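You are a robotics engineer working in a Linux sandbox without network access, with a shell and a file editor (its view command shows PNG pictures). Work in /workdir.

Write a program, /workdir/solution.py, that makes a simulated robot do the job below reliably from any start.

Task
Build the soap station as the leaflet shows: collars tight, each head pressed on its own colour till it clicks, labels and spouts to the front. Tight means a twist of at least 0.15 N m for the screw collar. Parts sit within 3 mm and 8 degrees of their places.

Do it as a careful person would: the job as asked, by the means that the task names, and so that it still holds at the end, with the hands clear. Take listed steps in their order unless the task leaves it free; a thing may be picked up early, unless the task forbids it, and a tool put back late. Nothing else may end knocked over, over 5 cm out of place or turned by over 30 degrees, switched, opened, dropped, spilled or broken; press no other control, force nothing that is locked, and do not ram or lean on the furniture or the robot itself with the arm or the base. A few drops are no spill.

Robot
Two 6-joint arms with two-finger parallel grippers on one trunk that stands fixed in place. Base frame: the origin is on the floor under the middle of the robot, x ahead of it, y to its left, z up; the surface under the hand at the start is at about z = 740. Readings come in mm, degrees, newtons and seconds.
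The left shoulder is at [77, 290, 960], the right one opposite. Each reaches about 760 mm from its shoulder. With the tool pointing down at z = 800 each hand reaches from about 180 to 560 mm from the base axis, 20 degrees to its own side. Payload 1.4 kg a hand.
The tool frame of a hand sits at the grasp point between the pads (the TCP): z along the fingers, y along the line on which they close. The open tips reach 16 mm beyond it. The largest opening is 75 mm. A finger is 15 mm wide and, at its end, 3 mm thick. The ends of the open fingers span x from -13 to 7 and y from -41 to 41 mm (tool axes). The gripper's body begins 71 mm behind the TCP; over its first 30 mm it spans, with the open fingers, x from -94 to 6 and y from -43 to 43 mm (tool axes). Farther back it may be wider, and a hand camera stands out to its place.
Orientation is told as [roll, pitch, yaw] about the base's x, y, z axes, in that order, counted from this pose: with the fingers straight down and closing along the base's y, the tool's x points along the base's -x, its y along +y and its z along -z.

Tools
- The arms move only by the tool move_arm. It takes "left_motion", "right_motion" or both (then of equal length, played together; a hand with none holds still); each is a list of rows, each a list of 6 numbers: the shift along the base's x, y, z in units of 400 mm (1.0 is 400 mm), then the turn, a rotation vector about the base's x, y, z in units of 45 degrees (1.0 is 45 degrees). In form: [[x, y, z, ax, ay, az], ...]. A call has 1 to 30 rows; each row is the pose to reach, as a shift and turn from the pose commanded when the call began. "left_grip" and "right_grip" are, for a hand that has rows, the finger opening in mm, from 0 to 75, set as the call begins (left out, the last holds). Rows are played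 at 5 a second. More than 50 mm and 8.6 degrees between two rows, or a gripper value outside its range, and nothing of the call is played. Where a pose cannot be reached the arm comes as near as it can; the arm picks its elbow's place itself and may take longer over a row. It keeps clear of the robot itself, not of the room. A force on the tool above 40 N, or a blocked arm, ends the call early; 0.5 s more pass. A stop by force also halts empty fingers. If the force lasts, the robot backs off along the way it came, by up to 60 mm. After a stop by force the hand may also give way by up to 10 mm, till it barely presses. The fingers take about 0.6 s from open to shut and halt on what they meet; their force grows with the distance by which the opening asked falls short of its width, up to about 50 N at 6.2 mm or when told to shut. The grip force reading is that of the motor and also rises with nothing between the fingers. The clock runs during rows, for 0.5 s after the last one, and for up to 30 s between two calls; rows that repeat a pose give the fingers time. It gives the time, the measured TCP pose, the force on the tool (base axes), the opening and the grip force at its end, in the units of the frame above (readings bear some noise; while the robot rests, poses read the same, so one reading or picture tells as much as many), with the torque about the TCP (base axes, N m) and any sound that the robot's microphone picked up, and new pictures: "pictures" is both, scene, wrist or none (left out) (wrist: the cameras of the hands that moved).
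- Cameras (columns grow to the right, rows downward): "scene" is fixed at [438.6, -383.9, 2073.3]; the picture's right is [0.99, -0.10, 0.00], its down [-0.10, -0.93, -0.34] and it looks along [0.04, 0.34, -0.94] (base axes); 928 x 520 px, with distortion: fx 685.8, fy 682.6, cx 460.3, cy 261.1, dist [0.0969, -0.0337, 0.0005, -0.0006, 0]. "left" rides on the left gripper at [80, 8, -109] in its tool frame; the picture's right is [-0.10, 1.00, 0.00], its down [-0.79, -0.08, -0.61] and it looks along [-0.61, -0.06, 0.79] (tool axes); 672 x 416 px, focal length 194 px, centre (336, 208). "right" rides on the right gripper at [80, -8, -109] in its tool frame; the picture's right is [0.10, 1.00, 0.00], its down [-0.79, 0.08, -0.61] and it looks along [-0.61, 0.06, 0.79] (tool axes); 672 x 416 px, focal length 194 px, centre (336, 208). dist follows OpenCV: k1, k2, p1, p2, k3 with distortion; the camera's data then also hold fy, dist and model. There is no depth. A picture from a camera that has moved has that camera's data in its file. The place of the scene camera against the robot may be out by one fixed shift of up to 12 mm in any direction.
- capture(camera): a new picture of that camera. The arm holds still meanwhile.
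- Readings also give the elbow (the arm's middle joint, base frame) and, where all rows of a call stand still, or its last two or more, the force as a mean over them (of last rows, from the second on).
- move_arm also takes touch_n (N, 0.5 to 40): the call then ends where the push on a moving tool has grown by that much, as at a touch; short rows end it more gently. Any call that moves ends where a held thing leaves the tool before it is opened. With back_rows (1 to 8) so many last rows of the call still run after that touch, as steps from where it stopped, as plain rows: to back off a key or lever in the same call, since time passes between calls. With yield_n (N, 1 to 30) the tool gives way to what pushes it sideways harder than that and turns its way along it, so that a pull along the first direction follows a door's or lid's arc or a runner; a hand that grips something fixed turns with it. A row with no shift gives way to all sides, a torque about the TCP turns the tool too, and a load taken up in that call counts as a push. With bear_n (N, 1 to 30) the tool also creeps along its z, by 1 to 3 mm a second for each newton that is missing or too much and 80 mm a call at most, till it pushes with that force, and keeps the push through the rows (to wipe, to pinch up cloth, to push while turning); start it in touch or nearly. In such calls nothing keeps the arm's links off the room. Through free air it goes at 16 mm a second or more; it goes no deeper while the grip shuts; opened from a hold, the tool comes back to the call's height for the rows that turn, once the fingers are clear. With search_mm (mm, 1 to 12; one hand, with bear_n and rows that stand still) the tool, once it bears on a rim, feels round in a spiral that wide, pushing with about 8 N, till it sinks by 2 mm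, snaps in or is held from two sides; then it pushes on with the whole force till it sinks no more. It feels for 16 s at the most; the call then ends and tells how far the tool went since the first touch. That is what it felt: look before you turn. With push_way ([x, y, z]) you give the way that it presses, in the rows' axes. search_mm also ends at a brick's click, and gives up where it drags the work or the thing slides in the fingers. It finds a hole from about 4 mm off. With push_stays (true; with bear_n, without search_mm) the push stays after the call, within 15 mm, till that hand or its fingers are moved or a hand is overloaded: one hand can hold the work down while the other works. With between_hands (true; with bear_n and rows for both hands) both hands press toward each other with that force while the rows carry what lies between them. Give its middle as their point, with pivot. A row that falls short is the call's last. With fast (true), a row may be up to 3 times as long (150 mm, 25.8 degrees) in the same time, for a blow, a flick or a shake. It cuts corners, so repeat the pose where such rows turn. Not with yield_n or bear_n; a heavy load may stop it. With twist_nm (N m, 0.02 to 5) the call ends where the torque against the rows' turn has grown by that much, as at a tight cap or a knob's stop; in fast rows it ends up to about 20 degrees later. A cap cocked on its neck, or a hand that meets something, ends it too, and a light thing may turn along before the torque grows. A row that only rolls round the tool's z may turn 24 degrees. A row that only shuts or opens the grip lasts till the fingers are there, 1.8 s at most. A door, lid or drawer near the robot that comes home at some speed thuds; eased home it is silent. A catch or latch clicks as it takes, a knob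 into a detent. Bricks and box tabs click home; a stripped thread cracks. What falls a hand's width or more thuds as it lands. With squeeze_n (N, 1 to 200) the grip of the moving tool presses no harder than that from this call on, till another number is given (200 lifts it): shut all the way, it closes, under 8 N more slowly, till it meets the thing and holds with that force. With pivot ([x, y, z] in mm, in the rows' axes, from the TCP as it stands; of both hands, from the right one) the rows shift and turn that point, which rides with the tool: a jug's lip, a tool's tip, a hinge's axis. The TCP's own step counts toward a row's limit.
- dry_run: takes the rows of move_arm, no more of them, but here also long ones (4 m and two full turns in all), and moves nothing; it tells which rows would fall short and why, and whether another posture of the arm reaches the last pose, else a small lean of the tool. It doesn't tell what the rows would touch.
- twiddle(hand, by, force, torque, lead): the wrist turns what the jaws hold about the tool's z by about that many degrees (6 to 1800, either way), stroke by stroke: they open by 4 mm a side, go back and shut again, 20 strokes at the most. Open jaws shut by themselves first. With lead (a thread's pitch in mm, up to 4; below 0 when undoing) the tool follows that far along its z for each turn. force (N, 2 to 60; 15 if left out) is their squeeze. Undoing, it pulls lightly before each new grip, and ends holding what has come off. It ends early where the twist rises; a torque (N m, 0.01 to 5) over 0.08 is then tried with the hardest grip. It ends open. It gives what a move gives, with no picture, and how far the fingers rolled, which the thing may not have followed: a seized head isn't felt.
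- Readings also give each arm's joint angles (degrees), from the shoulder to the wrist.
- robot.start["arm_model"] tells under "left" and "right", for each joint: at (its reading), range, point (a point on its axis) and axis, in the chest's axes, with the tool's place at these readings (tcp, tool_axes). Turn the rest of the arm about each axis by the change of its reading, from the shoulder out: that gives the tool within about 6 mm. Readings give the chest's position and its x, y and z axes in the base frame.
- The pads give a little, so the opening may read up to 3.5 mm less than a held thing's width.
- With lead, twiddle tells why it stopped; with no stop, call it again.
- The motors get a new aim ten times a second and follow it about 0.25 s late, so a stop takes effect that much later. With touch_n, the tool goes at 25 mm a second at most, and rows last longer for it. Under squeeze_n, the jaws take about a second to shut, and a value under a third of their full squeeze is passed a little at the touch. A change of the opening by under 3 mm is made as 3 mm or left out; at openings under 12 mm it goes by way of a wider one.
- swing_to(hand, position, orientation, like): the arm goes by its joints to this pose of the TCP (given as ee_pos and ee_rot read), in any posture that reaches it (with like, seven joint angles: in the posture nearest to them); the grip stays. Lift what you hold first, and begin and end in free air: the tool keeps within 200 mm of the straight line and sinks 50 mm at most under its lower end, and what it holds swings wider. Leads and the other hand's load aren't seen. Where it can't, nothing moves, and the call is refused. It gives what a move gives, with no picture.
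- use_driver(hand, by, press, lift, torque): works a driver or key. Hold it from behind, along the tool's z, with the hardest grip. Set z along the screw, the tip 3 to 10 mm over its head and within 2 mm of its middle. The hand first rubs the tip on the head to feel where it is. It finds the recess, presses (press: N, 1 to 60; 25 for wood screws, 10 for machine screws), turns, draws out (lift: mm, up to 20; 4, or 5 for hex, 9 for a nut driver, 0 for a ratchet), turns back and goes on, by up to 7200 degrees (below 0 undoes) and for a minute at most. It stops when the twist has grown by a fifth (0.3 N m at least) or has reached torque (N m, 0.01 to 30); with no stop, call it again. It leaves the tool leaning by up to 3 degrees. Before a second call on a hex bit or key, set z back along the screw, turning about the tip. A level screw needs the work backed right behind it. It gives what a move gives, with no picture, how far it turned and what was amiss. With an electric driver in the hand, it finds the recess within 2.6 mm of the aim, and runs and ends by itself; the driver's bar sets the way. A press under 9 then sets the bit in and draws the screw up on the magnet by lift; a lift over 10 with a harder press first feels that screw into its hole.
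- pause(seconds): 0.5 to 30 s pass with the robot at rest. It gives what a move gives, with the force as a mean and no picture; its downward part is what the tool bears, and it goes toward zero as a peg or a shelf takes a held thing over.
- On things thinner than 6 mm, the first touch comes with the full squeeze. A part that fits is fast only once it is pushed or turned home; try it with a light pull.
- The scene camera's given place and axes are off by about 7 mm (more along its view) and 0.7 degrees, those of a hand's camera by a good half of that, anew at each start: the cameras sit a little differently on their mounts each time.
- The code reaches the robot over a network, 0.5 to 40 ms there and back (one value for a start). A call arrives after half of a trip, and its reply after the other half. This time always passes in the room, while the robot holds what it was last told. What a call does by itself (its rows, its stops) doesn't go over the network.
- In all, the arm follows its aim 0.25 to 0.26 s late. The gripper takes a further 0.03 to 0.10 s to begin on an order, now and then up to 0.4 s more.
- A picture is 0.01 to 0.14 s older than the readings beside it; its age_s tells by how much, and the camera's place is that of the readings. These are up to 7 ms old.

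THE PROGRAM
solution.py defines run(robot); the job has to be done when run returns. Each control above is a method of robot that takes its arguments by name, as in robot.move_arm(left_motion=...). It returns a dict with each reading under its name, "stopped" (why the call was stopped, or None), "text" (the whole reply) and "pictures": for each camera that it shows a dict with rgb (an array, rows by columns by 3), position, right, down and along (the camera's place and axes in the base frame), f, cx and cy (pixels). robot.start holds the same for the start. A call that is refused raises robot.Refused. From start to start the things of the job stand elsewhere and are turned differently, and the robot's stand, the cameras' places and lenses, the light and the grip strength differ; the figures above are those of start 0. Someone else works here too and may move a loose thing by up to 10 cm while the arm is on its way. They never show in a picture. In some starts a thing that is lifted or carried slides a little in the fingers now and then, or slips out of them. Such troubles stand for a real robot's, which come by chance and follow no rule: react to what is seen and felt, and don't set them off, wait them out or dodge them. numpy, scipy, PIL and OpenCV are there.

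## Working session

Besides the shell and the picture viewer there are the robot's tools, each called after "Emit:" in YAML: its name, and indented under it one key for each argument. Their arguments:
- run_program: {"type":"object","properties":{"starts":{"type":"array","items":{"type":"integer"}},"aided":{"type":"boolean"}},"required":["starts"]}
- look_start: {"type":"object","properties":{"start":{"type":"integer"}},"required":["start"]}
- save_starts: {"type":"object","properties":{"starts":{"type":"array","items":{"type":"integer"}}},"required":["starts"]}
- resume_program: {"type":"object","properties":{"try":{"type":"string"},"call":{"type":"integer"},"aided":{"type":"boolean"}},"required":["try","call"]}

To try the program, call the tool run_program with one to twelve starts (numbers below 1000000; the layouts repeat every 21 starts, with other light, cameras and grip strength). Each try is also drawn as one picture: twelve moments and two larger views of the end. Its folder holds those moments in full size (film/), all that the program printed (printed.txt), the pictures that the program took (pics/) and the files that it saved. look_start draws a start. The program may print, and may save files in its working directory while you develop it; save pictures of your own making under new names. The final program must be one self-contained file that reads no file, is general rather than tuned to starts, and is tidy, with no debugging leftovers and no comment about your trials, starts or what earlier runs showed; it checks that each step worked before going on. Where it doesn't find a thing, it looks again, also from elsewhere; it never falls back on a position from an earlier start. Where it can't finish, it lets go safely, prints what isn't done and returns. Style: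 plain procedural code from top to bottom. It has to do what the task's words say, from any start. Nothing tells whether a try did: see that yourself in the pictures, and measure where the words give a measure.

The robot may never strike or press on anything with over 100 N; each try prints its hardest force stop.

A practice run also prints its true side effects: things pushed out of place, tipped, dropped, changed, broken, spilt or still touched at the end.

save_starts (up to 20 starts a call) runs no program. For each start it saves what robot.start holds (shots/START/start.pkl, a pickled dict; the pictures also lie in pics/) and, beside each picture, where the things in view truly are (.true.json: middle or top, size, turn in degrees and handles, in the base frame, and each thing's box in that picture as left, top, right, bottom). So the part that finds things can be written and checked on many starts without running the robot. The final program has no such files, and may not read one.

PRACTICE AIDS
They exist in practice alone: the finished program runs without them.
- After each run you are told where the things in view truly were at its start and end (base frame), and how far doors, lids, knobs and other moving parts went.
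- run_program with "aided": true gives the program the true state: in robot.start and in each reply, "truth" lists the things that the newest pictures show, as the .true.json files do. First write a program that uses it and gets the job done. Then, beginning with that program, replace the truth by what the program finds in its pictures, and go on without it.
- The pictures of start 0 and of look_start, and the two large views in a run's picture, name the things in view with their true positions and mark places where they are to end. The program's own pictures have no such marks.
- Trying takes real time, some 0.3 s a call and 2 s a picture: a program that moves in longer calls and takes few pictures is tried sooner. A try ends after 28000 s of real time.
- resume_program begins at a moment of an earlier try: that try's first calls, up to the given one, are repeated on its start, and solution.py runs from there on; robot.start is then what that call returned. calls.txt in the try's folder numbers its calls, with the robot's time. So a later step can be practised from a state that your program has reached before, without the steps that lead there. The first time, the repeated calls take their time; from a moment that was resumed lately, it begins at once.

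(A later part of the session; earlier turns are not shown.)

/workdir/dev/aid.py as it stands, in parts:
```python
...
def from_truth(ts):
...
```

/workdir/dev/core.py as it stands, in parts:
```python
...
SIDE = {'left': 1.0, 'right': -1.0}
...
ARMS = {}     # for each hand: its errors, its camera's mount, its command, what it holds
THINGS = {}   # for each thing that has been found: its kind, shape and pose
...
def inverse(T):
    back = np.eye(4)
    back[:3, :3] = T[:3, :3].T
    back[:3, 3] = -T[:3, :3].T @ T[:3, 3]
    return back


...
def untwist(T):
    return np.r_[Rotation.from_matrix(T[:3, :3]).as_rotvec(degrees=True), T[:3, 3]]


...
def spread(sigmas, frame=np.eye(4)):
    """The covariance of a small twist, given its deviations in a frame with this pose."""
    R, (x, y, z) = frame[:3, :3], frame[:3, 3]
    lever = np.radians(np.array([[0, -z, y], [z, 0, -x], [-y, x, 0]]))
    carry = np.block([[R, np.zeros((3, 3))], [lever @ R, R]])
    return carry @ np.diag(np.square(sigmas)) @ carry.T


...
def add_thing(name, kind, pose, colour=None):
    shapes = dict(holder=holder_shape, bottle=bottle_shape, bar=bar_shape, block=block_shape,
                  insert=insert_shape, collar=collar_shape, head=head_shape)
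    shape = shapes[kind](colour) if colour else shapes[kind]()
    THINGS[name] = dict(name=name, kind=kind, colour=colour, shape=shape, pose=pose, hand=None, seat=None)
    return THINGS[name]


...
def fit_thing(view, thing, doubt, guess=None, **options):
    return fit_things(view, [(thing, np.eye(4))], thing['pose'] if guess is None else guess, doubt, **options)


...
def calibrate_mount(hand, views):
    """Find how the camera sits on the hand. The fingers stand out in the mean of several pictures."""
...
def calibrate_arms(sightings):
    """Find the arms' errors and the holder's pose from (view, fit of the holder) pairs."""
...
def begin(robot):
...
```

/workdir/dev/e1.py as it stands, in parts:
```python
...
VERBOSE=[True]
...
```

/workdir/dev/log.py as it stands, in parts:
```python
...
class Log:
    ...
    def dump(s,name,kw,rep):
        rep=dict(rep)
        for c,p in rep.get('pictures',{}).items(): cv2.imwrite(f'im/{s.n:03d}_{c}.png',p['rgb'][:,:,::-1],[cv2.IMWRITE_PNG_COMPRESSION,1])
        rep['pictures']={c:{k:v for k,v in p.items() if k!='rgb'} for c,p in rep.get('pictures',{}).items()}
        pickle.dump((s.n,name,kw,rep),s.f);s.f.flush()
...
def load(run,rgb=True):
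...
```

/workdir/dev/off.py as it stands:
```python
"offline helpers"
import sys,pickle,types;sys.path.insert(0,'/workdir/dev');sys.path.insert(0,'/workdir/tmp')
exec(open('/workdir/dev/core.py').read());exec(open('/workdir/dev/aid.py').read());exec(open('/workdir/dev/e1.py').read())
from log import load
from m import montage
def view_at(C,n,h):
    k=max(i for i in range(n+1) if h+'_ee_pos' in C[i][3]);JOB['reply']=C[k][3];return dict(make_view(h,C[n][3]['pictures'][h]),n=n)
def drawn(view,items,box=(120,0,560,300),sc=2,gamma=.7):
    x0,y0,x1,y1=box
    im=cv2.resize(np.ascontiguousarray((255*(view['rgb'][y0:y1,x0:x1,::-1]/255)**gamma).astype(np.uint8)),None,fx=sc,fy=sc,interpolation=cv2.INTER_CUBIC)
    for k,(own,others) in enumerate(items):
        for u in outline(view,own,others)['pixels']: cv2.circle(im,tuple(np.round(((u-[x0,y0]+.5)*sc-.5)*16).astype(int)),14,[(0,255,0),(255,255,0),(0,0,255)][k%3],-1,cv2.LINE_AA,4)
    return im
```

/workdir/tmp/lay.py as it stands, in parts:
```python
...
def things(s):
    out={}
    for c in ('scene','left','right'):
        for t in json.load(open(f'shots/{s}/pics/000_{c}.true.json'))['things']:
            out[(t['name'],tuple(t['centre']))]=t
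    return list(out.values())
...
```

View /workdir/tmp/a.png

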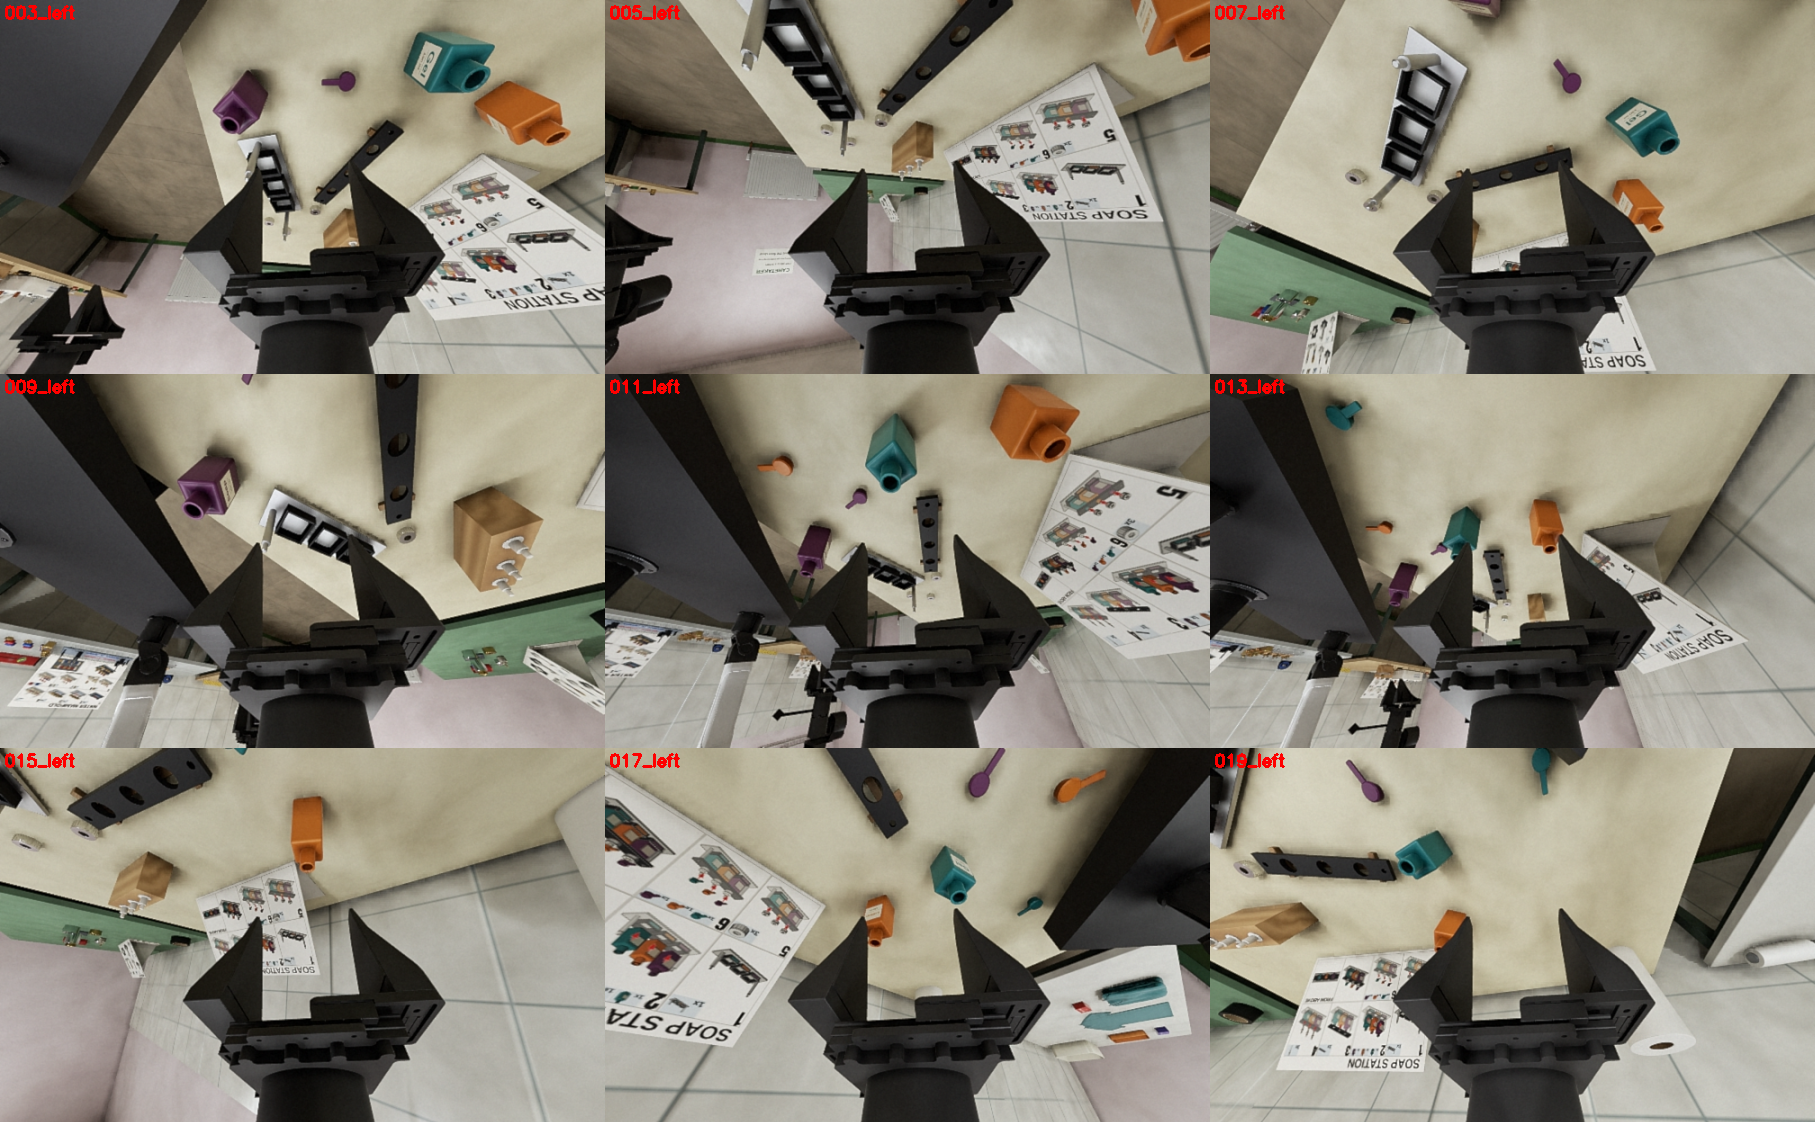

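View /workdir/tmp/lay.png

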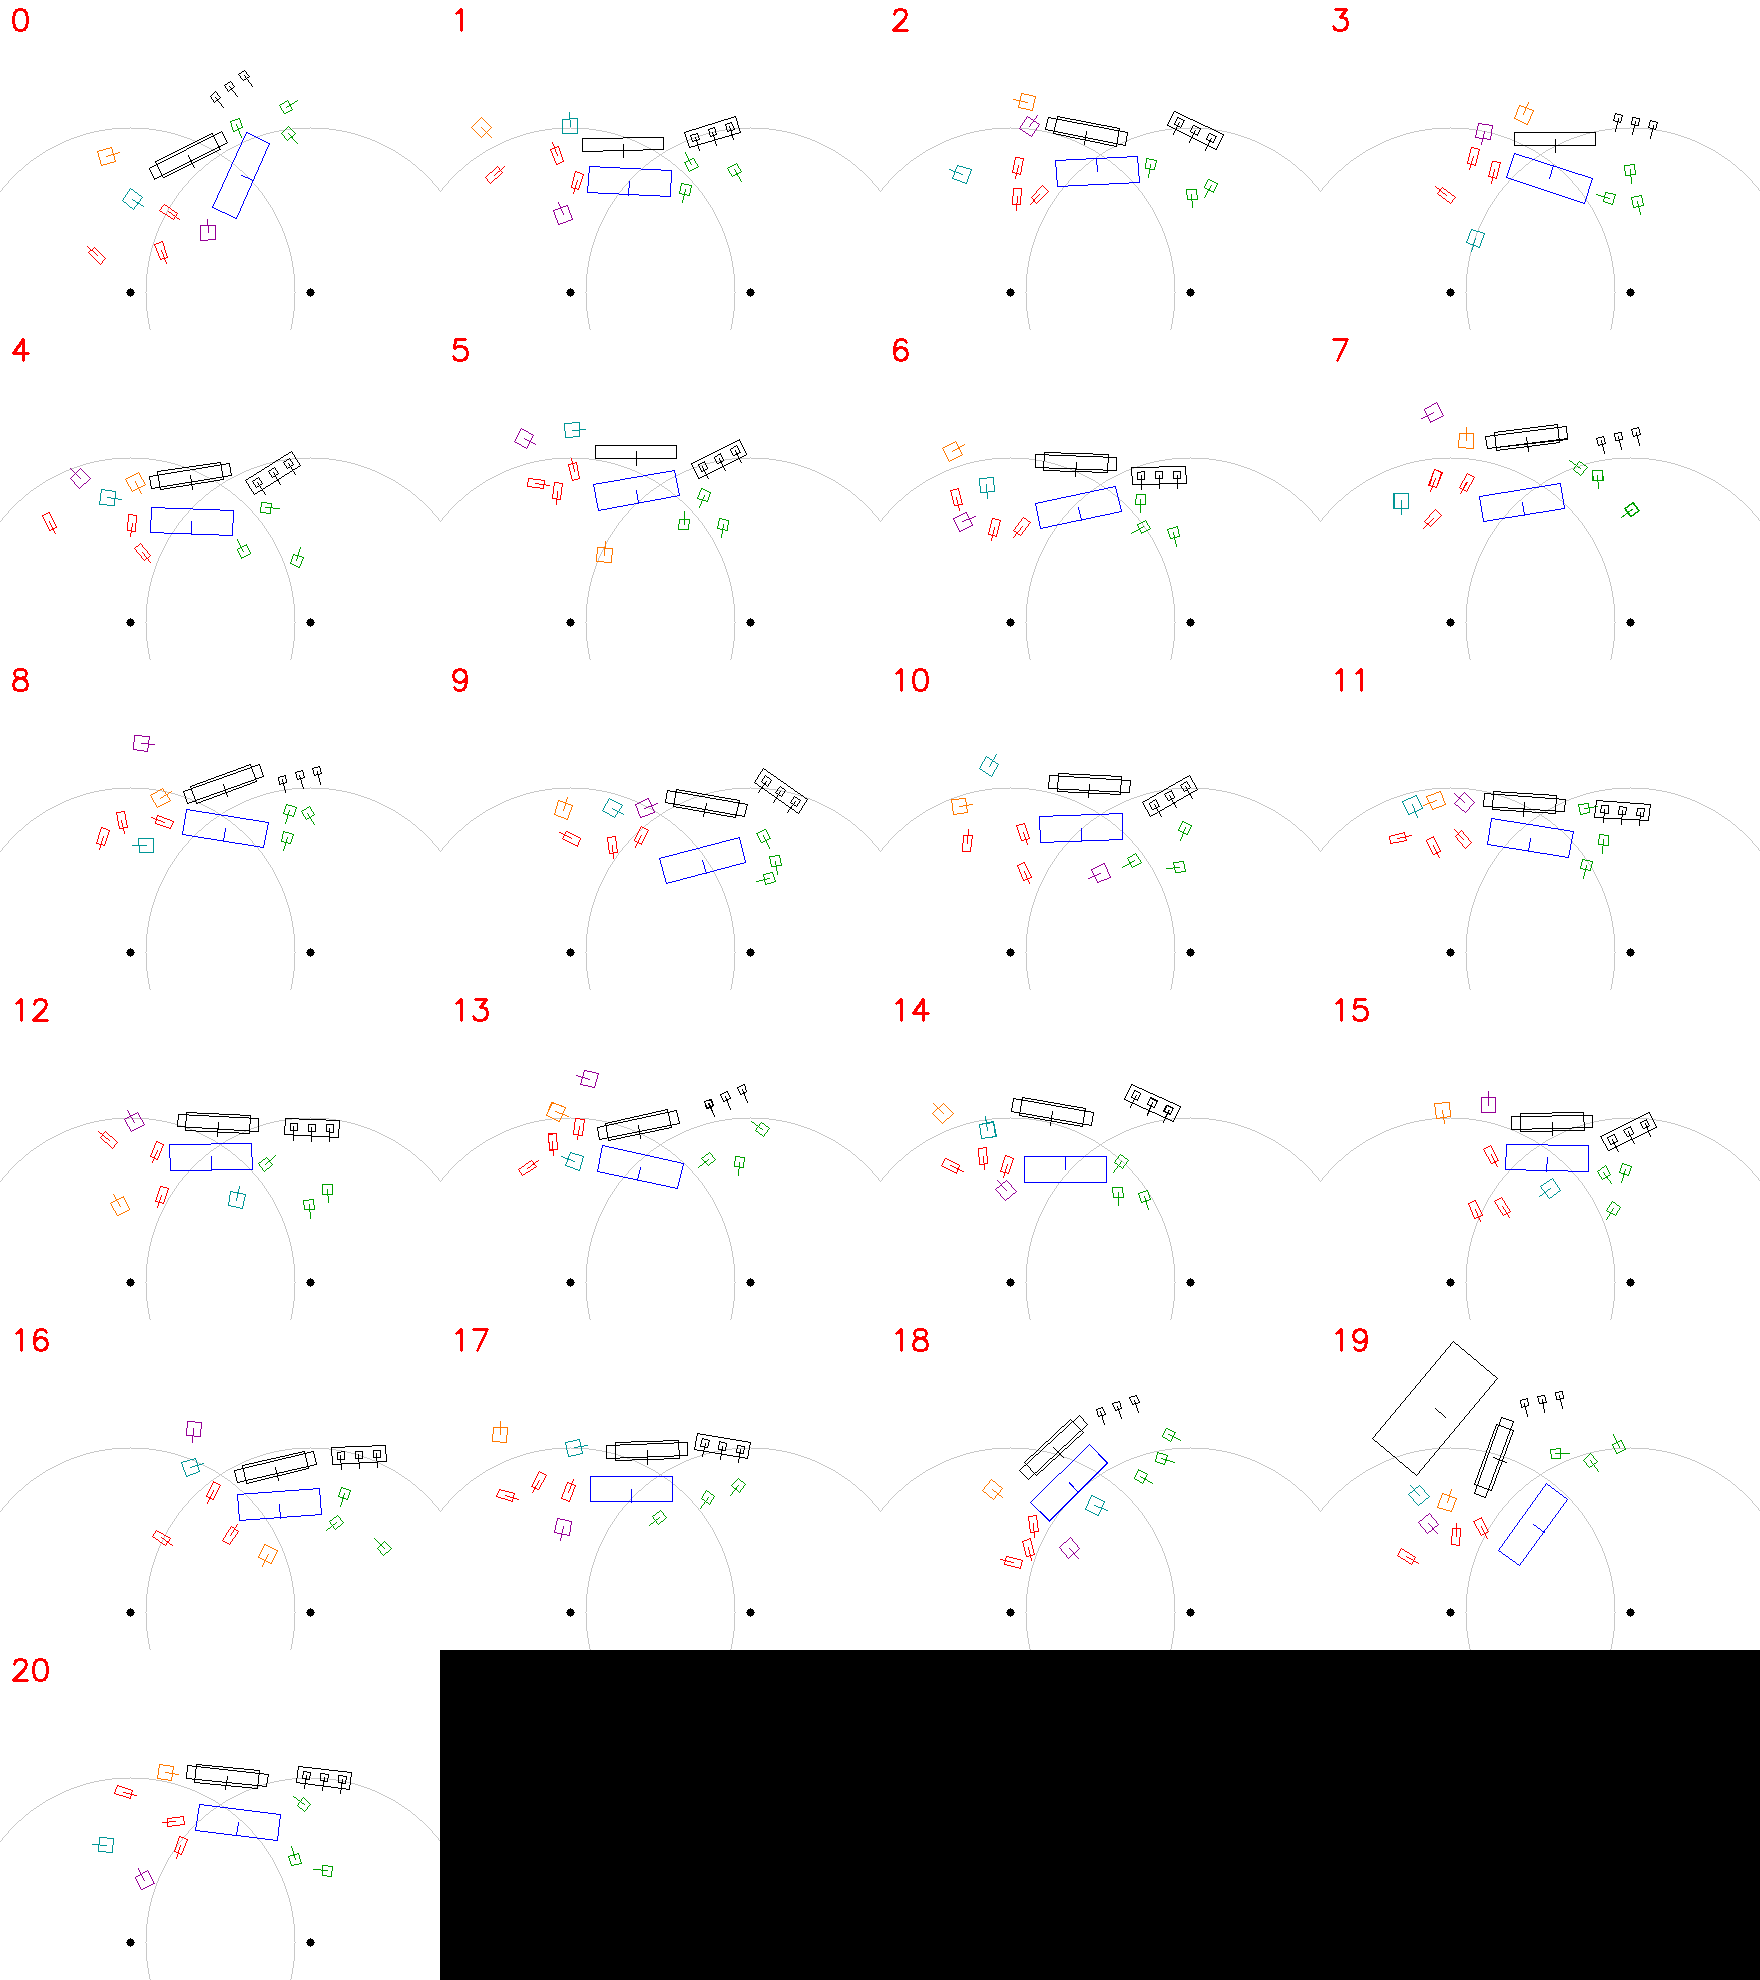

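```bash
cd /workdir && python dev/m.py tmp/a.png 3 0.7 runs/022_start*/im/000_scene.png && python dev/m.py tmp/m0.png 3 0.9 runs/022_start*/im/025_right.png
```

```text
(no output)
```

View /workdir/tmp/a.png

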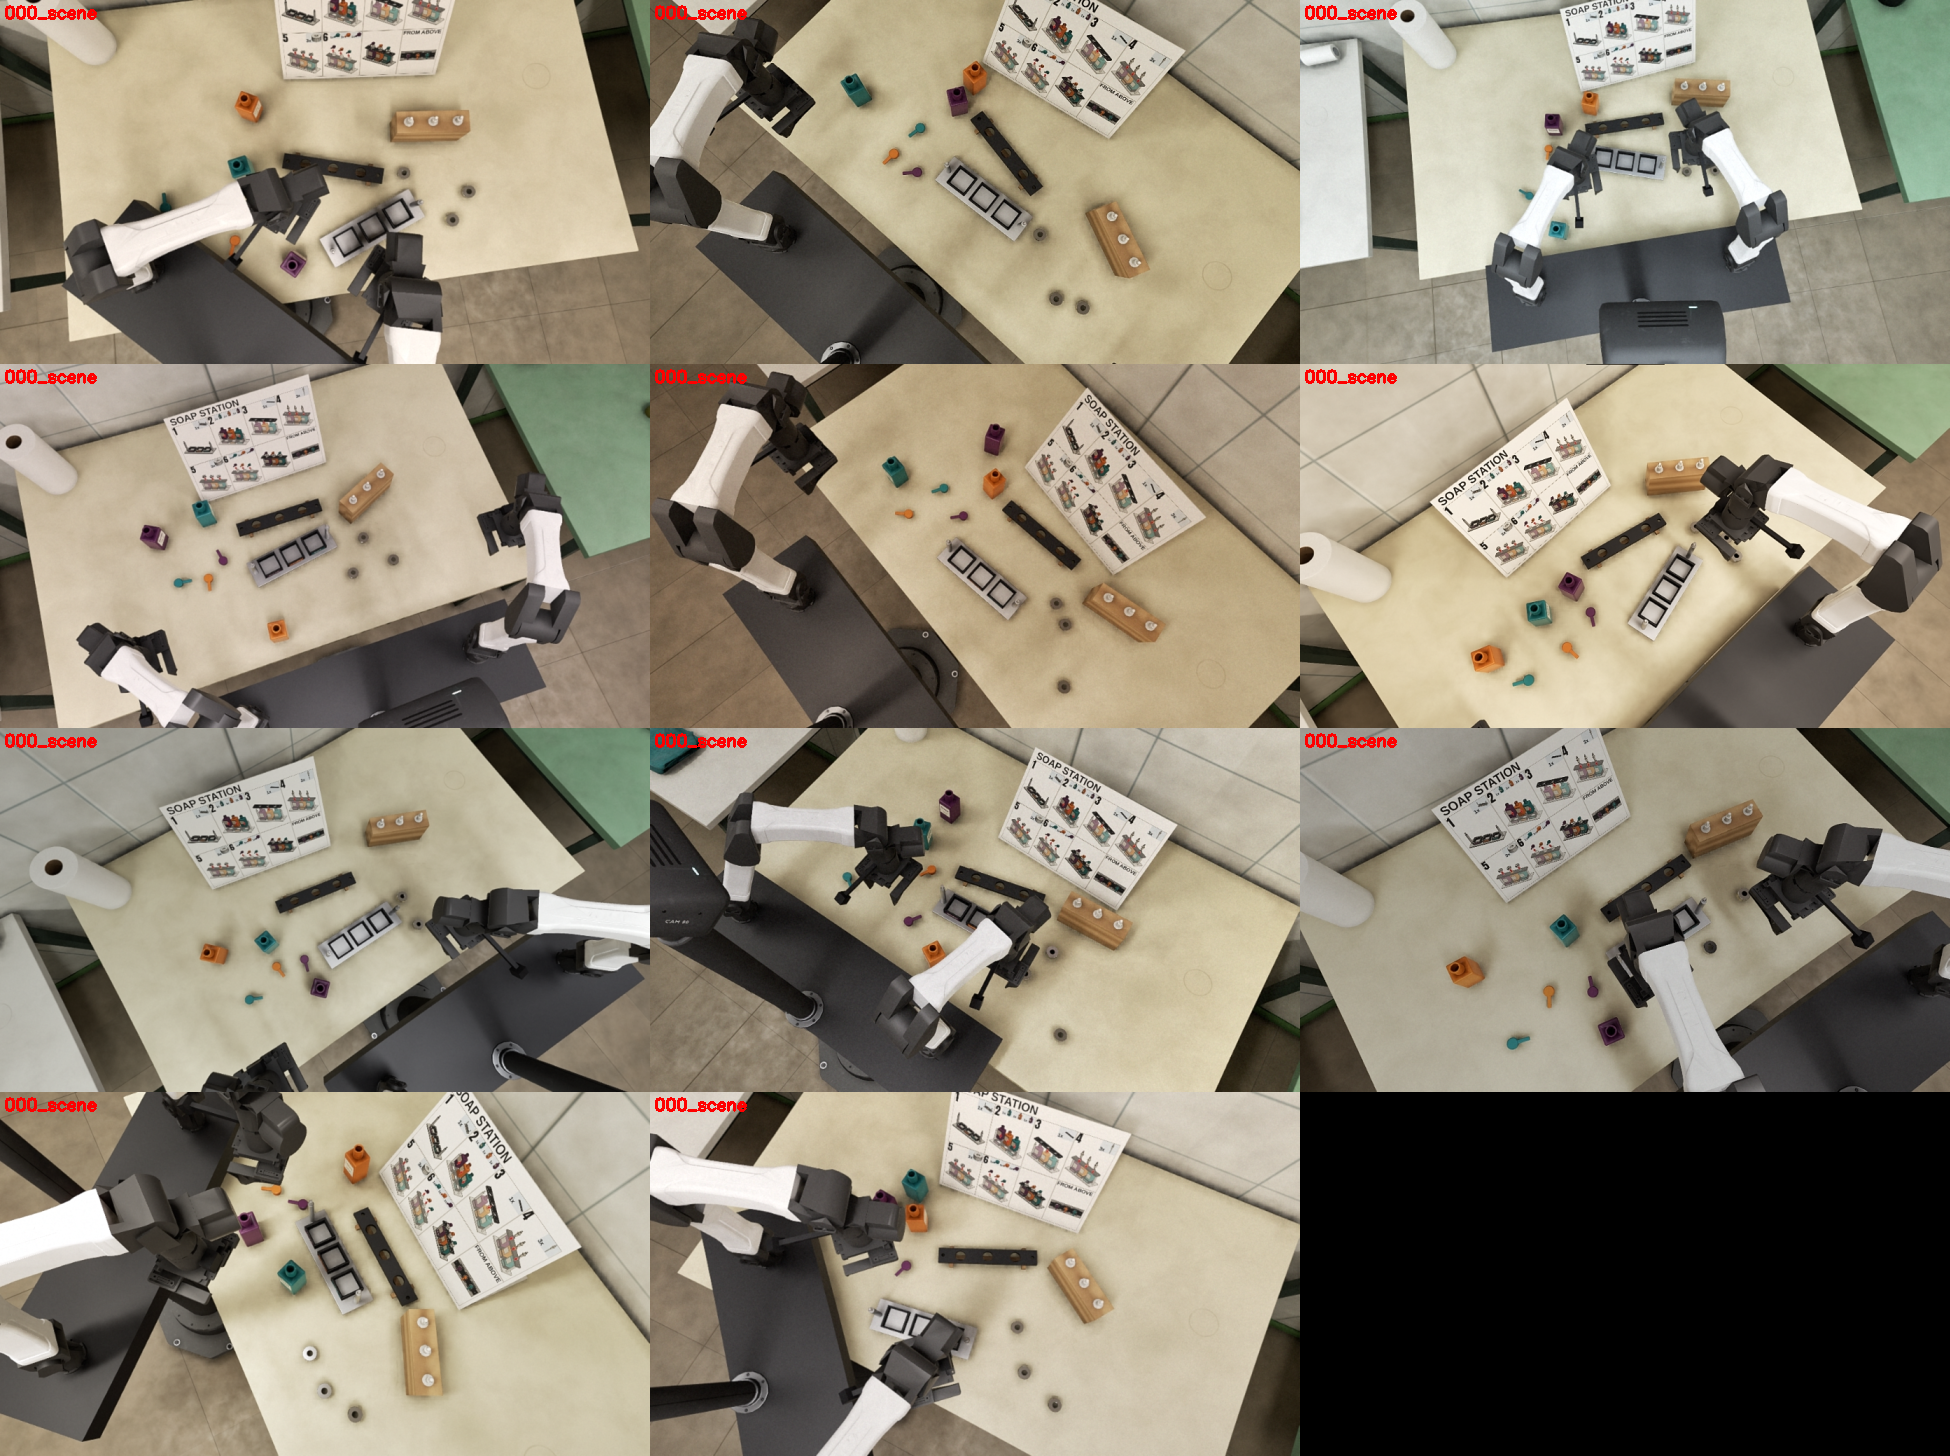

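View /workdir/tmp/m0.png

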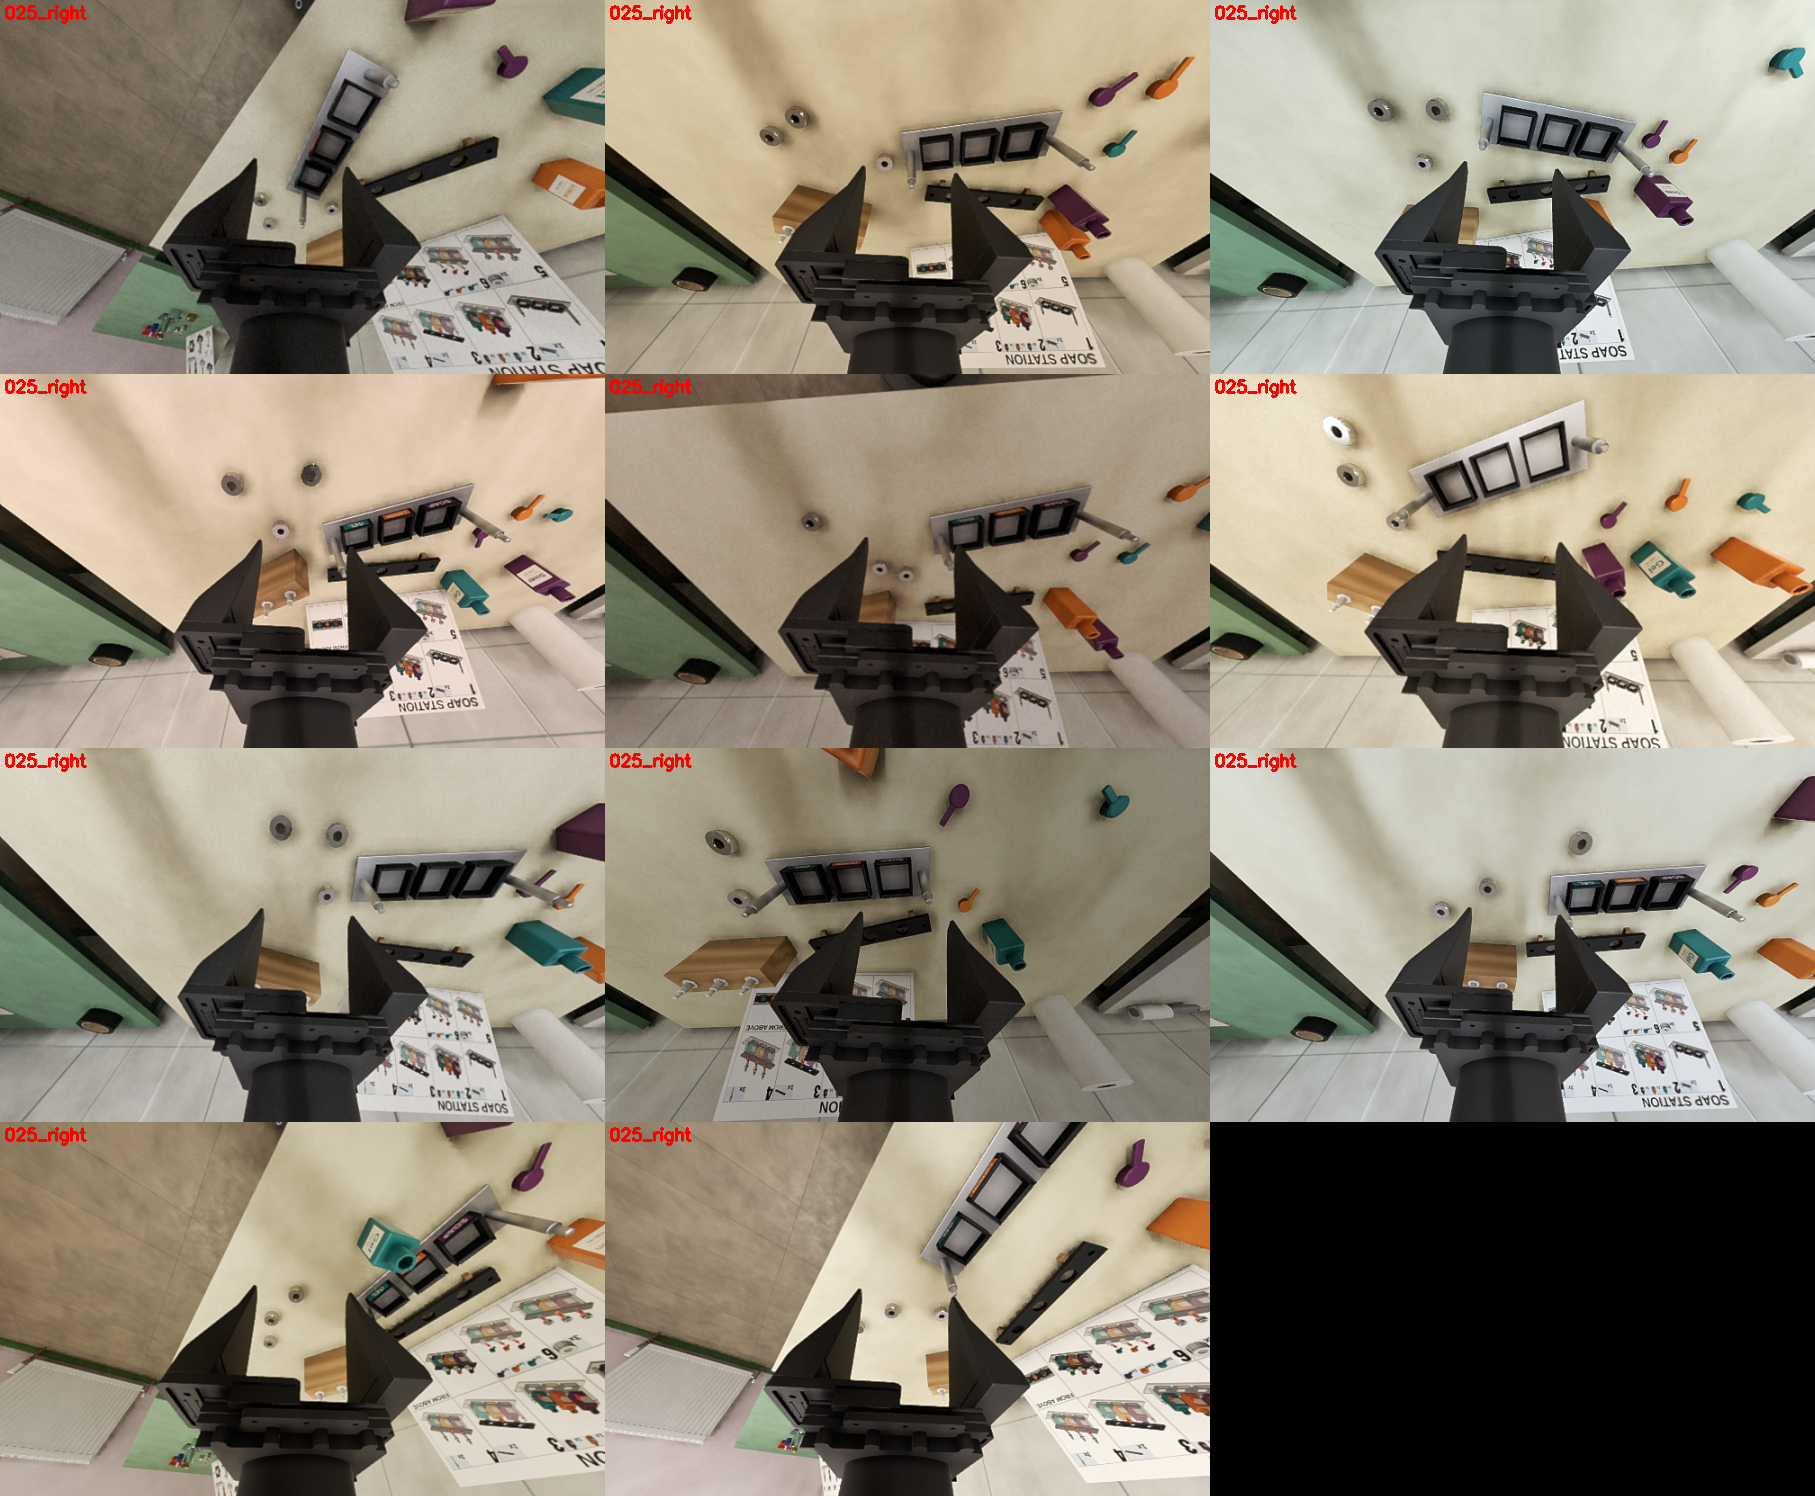

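```bash
cd /workdir
python - <<'EOF'
import sys,json;sys.path.insert(0,'tmp');sys.path.insert(0,'dev')
from log import load
C=load('runs/022_start61',False)
print(C[0][3].keys())
for t in C[0][3]['truth']: print(t)
print(C[0][3]['pictures']['scene'])
EOF
ls runs/022_start61; cat runs/022_start61/printed.txt | head
```

```text
dict_keys(['stopped', 'text', 'time_s', 'left_ee_pos', 'left_ee_rot', 'left_contact_force', 'left_torque', 'left_opening', 'left_grasp_force', 'left_joint angles', 'left_elbow', 'right_ee_pos', 'right_ee_rot', 'right_contact_force', 'right_torque', 'right_opening', 'right_grasp_force', 'right_joint angles', 'right_elbow', 'chest position', 'chest axes', 'truth', 'pictures', 'arm_model'])
{'name': 'soap station holder', 'centre': [351.0, 23.0, 799.0], 'size': [274.0, 86.0, 119.0], 'yaw': -36.0, 'tilt': 0, 'foot_top_z': [740.0, 859.0]}
{'name': 'locking bar', 'centre': [575.0, 154.0, 757.0], 'size': [270.0, 42.0, 11.0], 'yaw': -20.0, 'tilt': 0, 'foot_top_z': [752.0, 763.0]}
{'name': 'soap bottle', 'centre': [355.0, 371.0, 799.0], 'size': [48.0, 48.0, 118.0], 'yaw': -50.0, 'tilt': 0, 'foot_top_z': [740.0, 858.0]}
{'name': 'pump insert', 'centre': [756.0, 52.0, 808.0], 'size': [24.0, 24.0, 127.0], 'yaw': -78.0, 'tilt': 0, 'foot_top_z': [745.0, 872.0]}
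{'name': 'lotion bottle', 'centre': [424.0, 310.0, 799.0], 'size': [48.0, 48.0, 118.0], 'yaw': 72.0, 'tilt': 0, 'foot_top_z': [740.0, 858.0]}
{'name': 'pump insert', 'centre': [768.0, -7.0, 808.0], 'size': [24.0, 24.0, 127.0], 'yaw': -78.0, 'tilt': 0, 'foot_top_z': [745.0, 872.0]}
{'name': 'gel bottle', 'centre': [448.0, 403.0, 799.0], 'size': [48.0, 48.0, 118.0], 'yaw': 130.0, 'tilt': 0, 'foot_top_z': [740.0, 858.0]}
{'name': 'pump insert', 'centre': [781.0, -65.0, 808.0], 'size': [24.0, 24.0, 127.0], 'yaw': -78.0, 'tilt': 0, 'foot_top_z': [745.0, 872.0]}
{'name': 'screw collar', 'centre': [587.0, -53.0, 749.0], 'size': [33.0, 33.0, 18.0], 'yaw': 1.0, 'tilt': 0, 'foot_top_z': [740.0, 758.0]}
{'name': 'pump head', 'centre': [345.0, 196.0, 749.0], 'size': [27.0, 54.0, 18.0], 'yaw': -63.0, 'tilt': 0, 'foot_top_z': [740.0, 758.0]}
{'name': 'screw collar', 'centre': [564.0, -167.0, 749.0], 'size': [33.0, 33.0, 18.0], 'yaw': -51.0, 'tilt': 0, 'foot_top_z': [740.0, 758.0]}
{'name': 'pump head', 'centre': [311.0, 280.0, 749.0], 'size': [27.0, 54.0, 18.0], 'yaw': 87.0, 'tilt': 0, 'foot_top_z': [740.0, 758.0]}
{'name': 'screw collar', 'centre': [609.0, -264.0, 749.0], 'size': [33.0, 33.0, 18.0], 'yaw': 114.0, 'tilt': 0, 'foot_top_z': [740.0, 758.0]}
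{'name': 'pump head', 'centre': [245.0, 445.0, 749.0], 'size': [27.0, 54.0, 18.0], 'yaw': -30.0, 'tilt': 0, 'foot_top_z': [740.0, 758.0]}
{'name': 'bar rest', 'centre': [575.0, 154.0, 746.0], 'size': [212.0, 60.0, 12.0], 'yaw': -20.0, 'tilt': 0, 'foot_top_z': [740.0, 752.0]}
{'position': array([ 439.8, -103.1, 1805.5]), 'right': array([ 0.9501, -0.3118,  0.    ]), 'down': array([-0.3037, -0.9256, -0.2259]), 'along': array([ 0.0704,  0.2146, -0.9742]), 'f': 557.1, 'cx': 460.3, 'cy': 261.1, 'fy': 554.5, 'dist': array([ 0.0969, -0.0337,  0.0005, -0.0006,  0.    ]), 'model': 'radial', 'age_s': 0.064}
calls.pkl
calls.txt
film
film.png
im
pics
printed.txt
solution.py
```

```bash
cd /workdir && cat > tmp/sv.py <<'EOF'
exec(open('/workdir/dev/off.py').read());VERBOSE[0]=False
import glob,lay
RUNS=sorted(glob.glob('/workdir/runs/022_*'))
def opened(run):
    C=load(run);begin(types.SimpleNamespace(start=C[0][3]))
    views=[view_at(C,n,c[2]['camera']) for n,c in enumerate(C) if c[1]=='capture' and c[2]['camera']!='scene']
    s=int(run.split('start')[1]);ts={(t['name'],tuple(t['centre'])):t for t in lay.things(s%21)+C[0][3].get('truth',[])}
    return C,views,list(ts.values())
def true_poses(ts):
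    keep=dict(THINGS);THINGS.clear();from_truth(ts);out=dict(THINGS);THINGS.clear();THINGS.update(keep);return out
EOF
cat > tmp/d1.py <<'EOF'
exec(open('/workdir/tmp/sv.py').read())
S={}
for run in RUNS:
    C,views,ts=opened(run);TR=true_poses(ts)
    for h in SIDE: calibrate_mount(h,[v for v in views if v['hand']==h])
    holder=add_thing('holder','holder',TR['holder']['pose'])
    for rnd,o in enumerate((dict(slide=24,sway=(3,10)),dict(sway=(.5,2)))):
        R=[(v,fit_thing(v,holder,spread((.1,.1,1,3,3,1)),**o)) for v in views]
        print(run[-7:],' '.join(f"{r['share']:.2f}/{r['length']:.0f}" for v,r in R))
        calibrate_arms([(v,r) for v,r in R if r['share']>.5 and r['length']>40])
    print('   holder',untwist(inverse(TR['holder']['pose'])@holder['pose']),ARMS['left']['errors'][:6],ARMS['right']['errors'][:6])
    off=holder['pose']@inverse(TR['holder']['pose'])
    for n,t in TR.items():
        if n!='holder': THINGS[n]=t;t['pose']=off@t['pose']
    S[run]=(dict(ARMS['left']),dict(ARMS['right']),{n:(t['kind'],t['colour'],t['pose']) for n,t in THINGS.items()})
pickle.dump(S,open('tmp/cal22.pkl','wb'))
EOF
time python tmp/d1.py
```

```text
start42 0.74/206 0.48/345 0.67/426 0.78/254 0.73/116 0.71/39 0.17/101 0.00/0 0.34/74 0.60/282 0.58/551 0.62/462 0.70/592 0.59/216 0.62/160 0.64/366 0.65/106 0.76/555
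start42 0.74/206 0.71/337 0.67/423 0.78/253 0.73/114 0.72/40 0.57/63 0.00/0 0.53/79 0.60/281 0.58/552 0.62/474 0.70/592 0.59/216 0.62/159 0.64/367 0.65/105 0.76/555
   holder [ 0.   0.  -0.6 -0.4 -7.3  0. ] [ 0.1  0.9  0.4 -1.  -2.2  5.2] [-0.   0.7  0.1  1.3  1.1 -1.6]
start44 0.51/235 0.56/376 0.54/422 0.54/414 0.54/191 0.52/125 0.50/301 0.65/48 0.52/316 0.69/208 0.73/400 0.73/447 0.67/401 0.73/186 0.70/78 0.67/196 0.00/0 0.70/274
start44 0.51/235 0.56/376 0.54/422 0.54/414 0.54/193 0.53/129 0.50/301 0.64/48 0.51/315 0.69/207 0.73/396 0.73/447 0.68/401 0.73/186 0.70/78 0.67/197 0.00/0 0.69/274
   holder [0.  0.  0.4 2.9 6.6 0. ] [ 0.2  0.5 -0.1  2.6  0.9 -1.5] [ 0.6  0.4  0.6 -0.5  1.2  1.8]
start45 0.45/231 0.49/441 0.53/482 0.49/373 0.46/144 0.42/56 0.43/145 0.00/0 0.47/233 0.73/276 0.68/329 0.71/451 0.72/469 0.76/216 0.55/46 0.64/75 0.46/45 0.62/335
start45 0.45/229 0.48/462 0.53/482 0.49/373 0.46/143 0.42/56 0.43/145 0.00/0 0.46/230 0.73/276 0.69/331 0.71/449 0.72/468 0.76/216 0.57/46 0.64/75 0.44/46 0.63/333
   holder [ 0.   0.  -0.1  4.1 -8.3  0. ] [-0.1 -0.2 -0.2 -1.9  0.9  1.5] [-0.3  0.6  0.2 -1.3 -0.4  3.6]
start47 0.60/304 0.46/489 0.62/392 0.60/463 0.66/226 0.68/152 0.24/460 0.72/182 0.63/402 0.64/204 0.66/357 0.64/423 0.66/319 0.63/164 0.65/76 0.10/261 0.00/0 0.61/176
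start47 0.60/304 0.57/485 0.62/393 0.60/462 0.66/226 0.68/150 0.65/410 0.72/183 0.63/400 0.64/204 0.66/358 0.64/424 0.66/319 0.63/164 0.65/76 0.64/186 0.00/0 0.61/177
   holder [ 0.   0.   0.4 -2.3  7.2  0. ] [-0.3  0.5  0.5  0.8  0.1  5. ] [ 0.6  0.4 -0.6 -4.7  0.1  2. ]
start49 0.41/340 0.47/500 0.48/466 0.53/494 0.53/239 0.51/114 0.57/187 0.74/121 0.47/405 0.64/207 0.67/372 0.63/458 0.64/315 0.64/172 0.59/88 0.66/235 0.00/0 0.63/305
start49 0.41/340 0.47/500 0.48/464 0.53/495 0.53/241 0.50/115 0.57/187 0.74/121 0.47/404 0.64/207 0.67/372 0.63/460 0.64/316 0.63/171 0.59/87 0.66/236 0.00/0 0.63/305
   holder [  0.    0.   -0.6   0.6 -12.    0. ] [-0.1 -0.3  0.9  1.4 -0.8  3.7] [-0.2  0.5  0.9  1.8 -1.5 -0.8]
start51 0.67/153 0.64/380 0.63/544 0.74/248 0.63/43 0.00/0 0.00/0 0.00/0 0.00/0 0.71/513 0.75/116 0.70/619 0.75/389 0.71/265 0.61/68 0.67/63 0.75/291 0.65/530
start51 0.66/153 0.64/378 0.63/545 0.74/249 0.63/44 0.00/0 0.00/0 0.00/0 0.00/0 0.71/514 0.75/116 0.70/618 0.75/389 0.71/266 0.61/69 0.67/63 0.75/290 0.65/530
   holder [ 0.   0.  -0.4  2.6  1.2  0. ] [ 0.3  1.5 -0.5 -2.6  0.3 -0.3] [-0.3  1.   0.5  0.9  0.3 -1.1]
start56 0.49/375 0.58/436 0.57/420 0.64/438 0.58/271 0.54/172 0.60/396 0.70/297 0.30/404 0.68/125 0.67/332 0.63/437 0.72/305 0.64/133 0.62/36 0.42/24 0.00/0 0.61/125
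start56 0.49/375 0.58/437 0.57/419 0.64/438 0.58/271 0.54/172 0.60/397 0.70/297 0.58/391 0.68/125 0.67/333 0.63/438 0.72/305 0.64/133 0.61/36 0.42/24 0.00/0 0.61/125
   holder [0.  0.  0.5 0.  4.1 0. ] [-0.3  1.   1.2  2.  -2.1 -3.3] [ 0.4  1.1  0.  -1.7  1.  -1.4]Traceback (most recent call last):
  File "/workdir/tmp/d1.py", line 4, in <module>
    C,views,ts=opened(run);TR=true_poses(ts)
                              ~~~~~~~~~~^^^^
  File "<string>", line 10, in true_poses
  File "<string>", line 15, in from_truth
IndexError: tuple index out of range

real	0m23.271s
user	0m29.395s
sys	0m0.891s
```

```bash
cd /workdir && python - <<'EOF'
s=open('tmp/sv.py').read()
s=s.replace("ts={(t['name'],tuple(t['centre'])):t for t in lay.things(s%21)+C[0][3].get('truth',[])}\n    return C,views,list(ts.values())","""ts=[]
    for t in C[0][3].get('truth',[])+lay.things(s%21):
        if not any(u['name']==t['name'] and np.linalg.norm(np.subtract(u['centre'],t['centre']))<8 for u in ts): ts.append(t)
    return C,views,ts""")
open('tmp/sv.py','w').write(s)
s=open('tmp/d1.py').read()
s=s.replace("        print(run[-7:],","        if not rnd: print(run[-7:],").replace("r['share']>.5","r['share']>.4")
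s=s.replace("    S[run]=","    print('   ',len(TR),[n for n in ('block','bar','purple head','orange head','teal head','collar 3','insert 3') if n not in TR])\n    S[run]=")
open('tmp/d1.py','w').write(s)
EOF
time python tmp/d1.py | tail -22
```

```text
    15 []
start49 0.41/340 0.47/500 0.48/466 0.53/494 0.53/239 0.51/114 0.57/187 0.74/121 0.47/405 0.64/207 0.67/372 0.63/458 0.64/315 0.64/172 0.59/88 0.66/235 0.00/0 0.63/305
   holder [  0.    0.   -0.4  -0.4 -11.4   0. ] [ 0.2  0.5  0.2  1.5 -0.2  4.2] [-0.1  0.5  0.9  1.8 -1.5 -0.8]
    14 ['block']
start51 0.67/153 0.64/380 0.63/544 0.74/248 0.63/43 0.00/0 0.00/0 0.00/0 0.00/0 0.71/513 0.75/116 0.70/619 0.75/389 0.71/265 0.61/68 0.67/63 0.75/291 0.65/530
   holder [ 0.   0.  -0.4  2.6  1.2  0. ] [ 0.3  1.5 -0.5 -2.6  0.3 -0.3] [-0.3  1.   0.5  0.9  0.3 -1.1]
    15 []
start56 0.49/375 0.58/436 0.57/420 0.64/438 0.58/271 0.54/172 0.60/396 0.70/297 0.30/404 0.68/125 0.67/332 0.63/437 0.72/305 0.64/133 0.62/36 0.42/24 0.00/0 0.61/125
   holder [ 0.   0.   0.4 -0.1  3.9  0. ] [-0.4  1.   1.1  2.  -2.2 -3.3] [ 0.4  1.1  0.  -1.7  1.  -1.4]
    15 []
start58 0.62/63 0.59/311 0.58/471 0.69/239 0.66/98 0.00/0 0.00/0 0.00/0 0.00/0 0.74/562 0.77/177 0.68/506 0.73/252 0.72/397 0.73/157 0.36/316 0.76/415 0.54/455
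   holder [ 0.   0.  -0.1 -4.1  7.6  0. ] [ 0.   1.1  0.4 -2.2  1.3 -0.6] [-0.1  1.2  0.5 -1.9 -2.5 -3.9]
    15 []
start59 0.64/348 0.18/578 0.64/392 0.63/484 0.67/244 0.66/170 0.17/512 0.72/259 0.66/418 0.65/165 0.65/335 0.65/418 0.63/276 0.67/142 0.70/49 0.72/139 0.00/0 0.66/213
   holder [  0.    0.    0.3  -3.5 -12.2   0. ] [-0.6  0.3  1.5  4.7 -1.4 -0.8] [ 0.5  0.8  0.6 -1.6 -0.3  0.4]
    15 []
start60 0.71/285 0.67/305 0.72/338 0.61/477 0.74/237 0.82/119 0.61/297 0.73/203 0.74/406 0.46/198 0.49/442 0.67/485 0.58/326 0.41/153 0.60/71 0.29/206 0.00/0 0.43/188
   holder [ 0.   0.  -0.3  6.1  3.5  0. ] [ 0.2  0.6  0.6 -2.5 -0.8  3.3] [-0.1  0.9 -0.1 -1.4 -0.1  4.2]
    14 ['block']
start61 0.65/350 0.61/257 0.67/522 0.77/477 0.68/193 0.64/64 0.00/0 0.00/0 0.59/186 0.71/416 0.72/345 0.78/447 0.66/430 0.68/157 0.67/31 0.08/43 0.00/0 0.42/223
   holder [0.  0.  0.5 1.5 0.9 0. ] [ 0.3  0.8  0.8 -0.3  2.   1.2] [ 0.6  0.7 -2.1  0.7  2.4  3.6]
    14 ['block']
real	0m36.846s
user	0m46.205s
sys	0m1.214s
```

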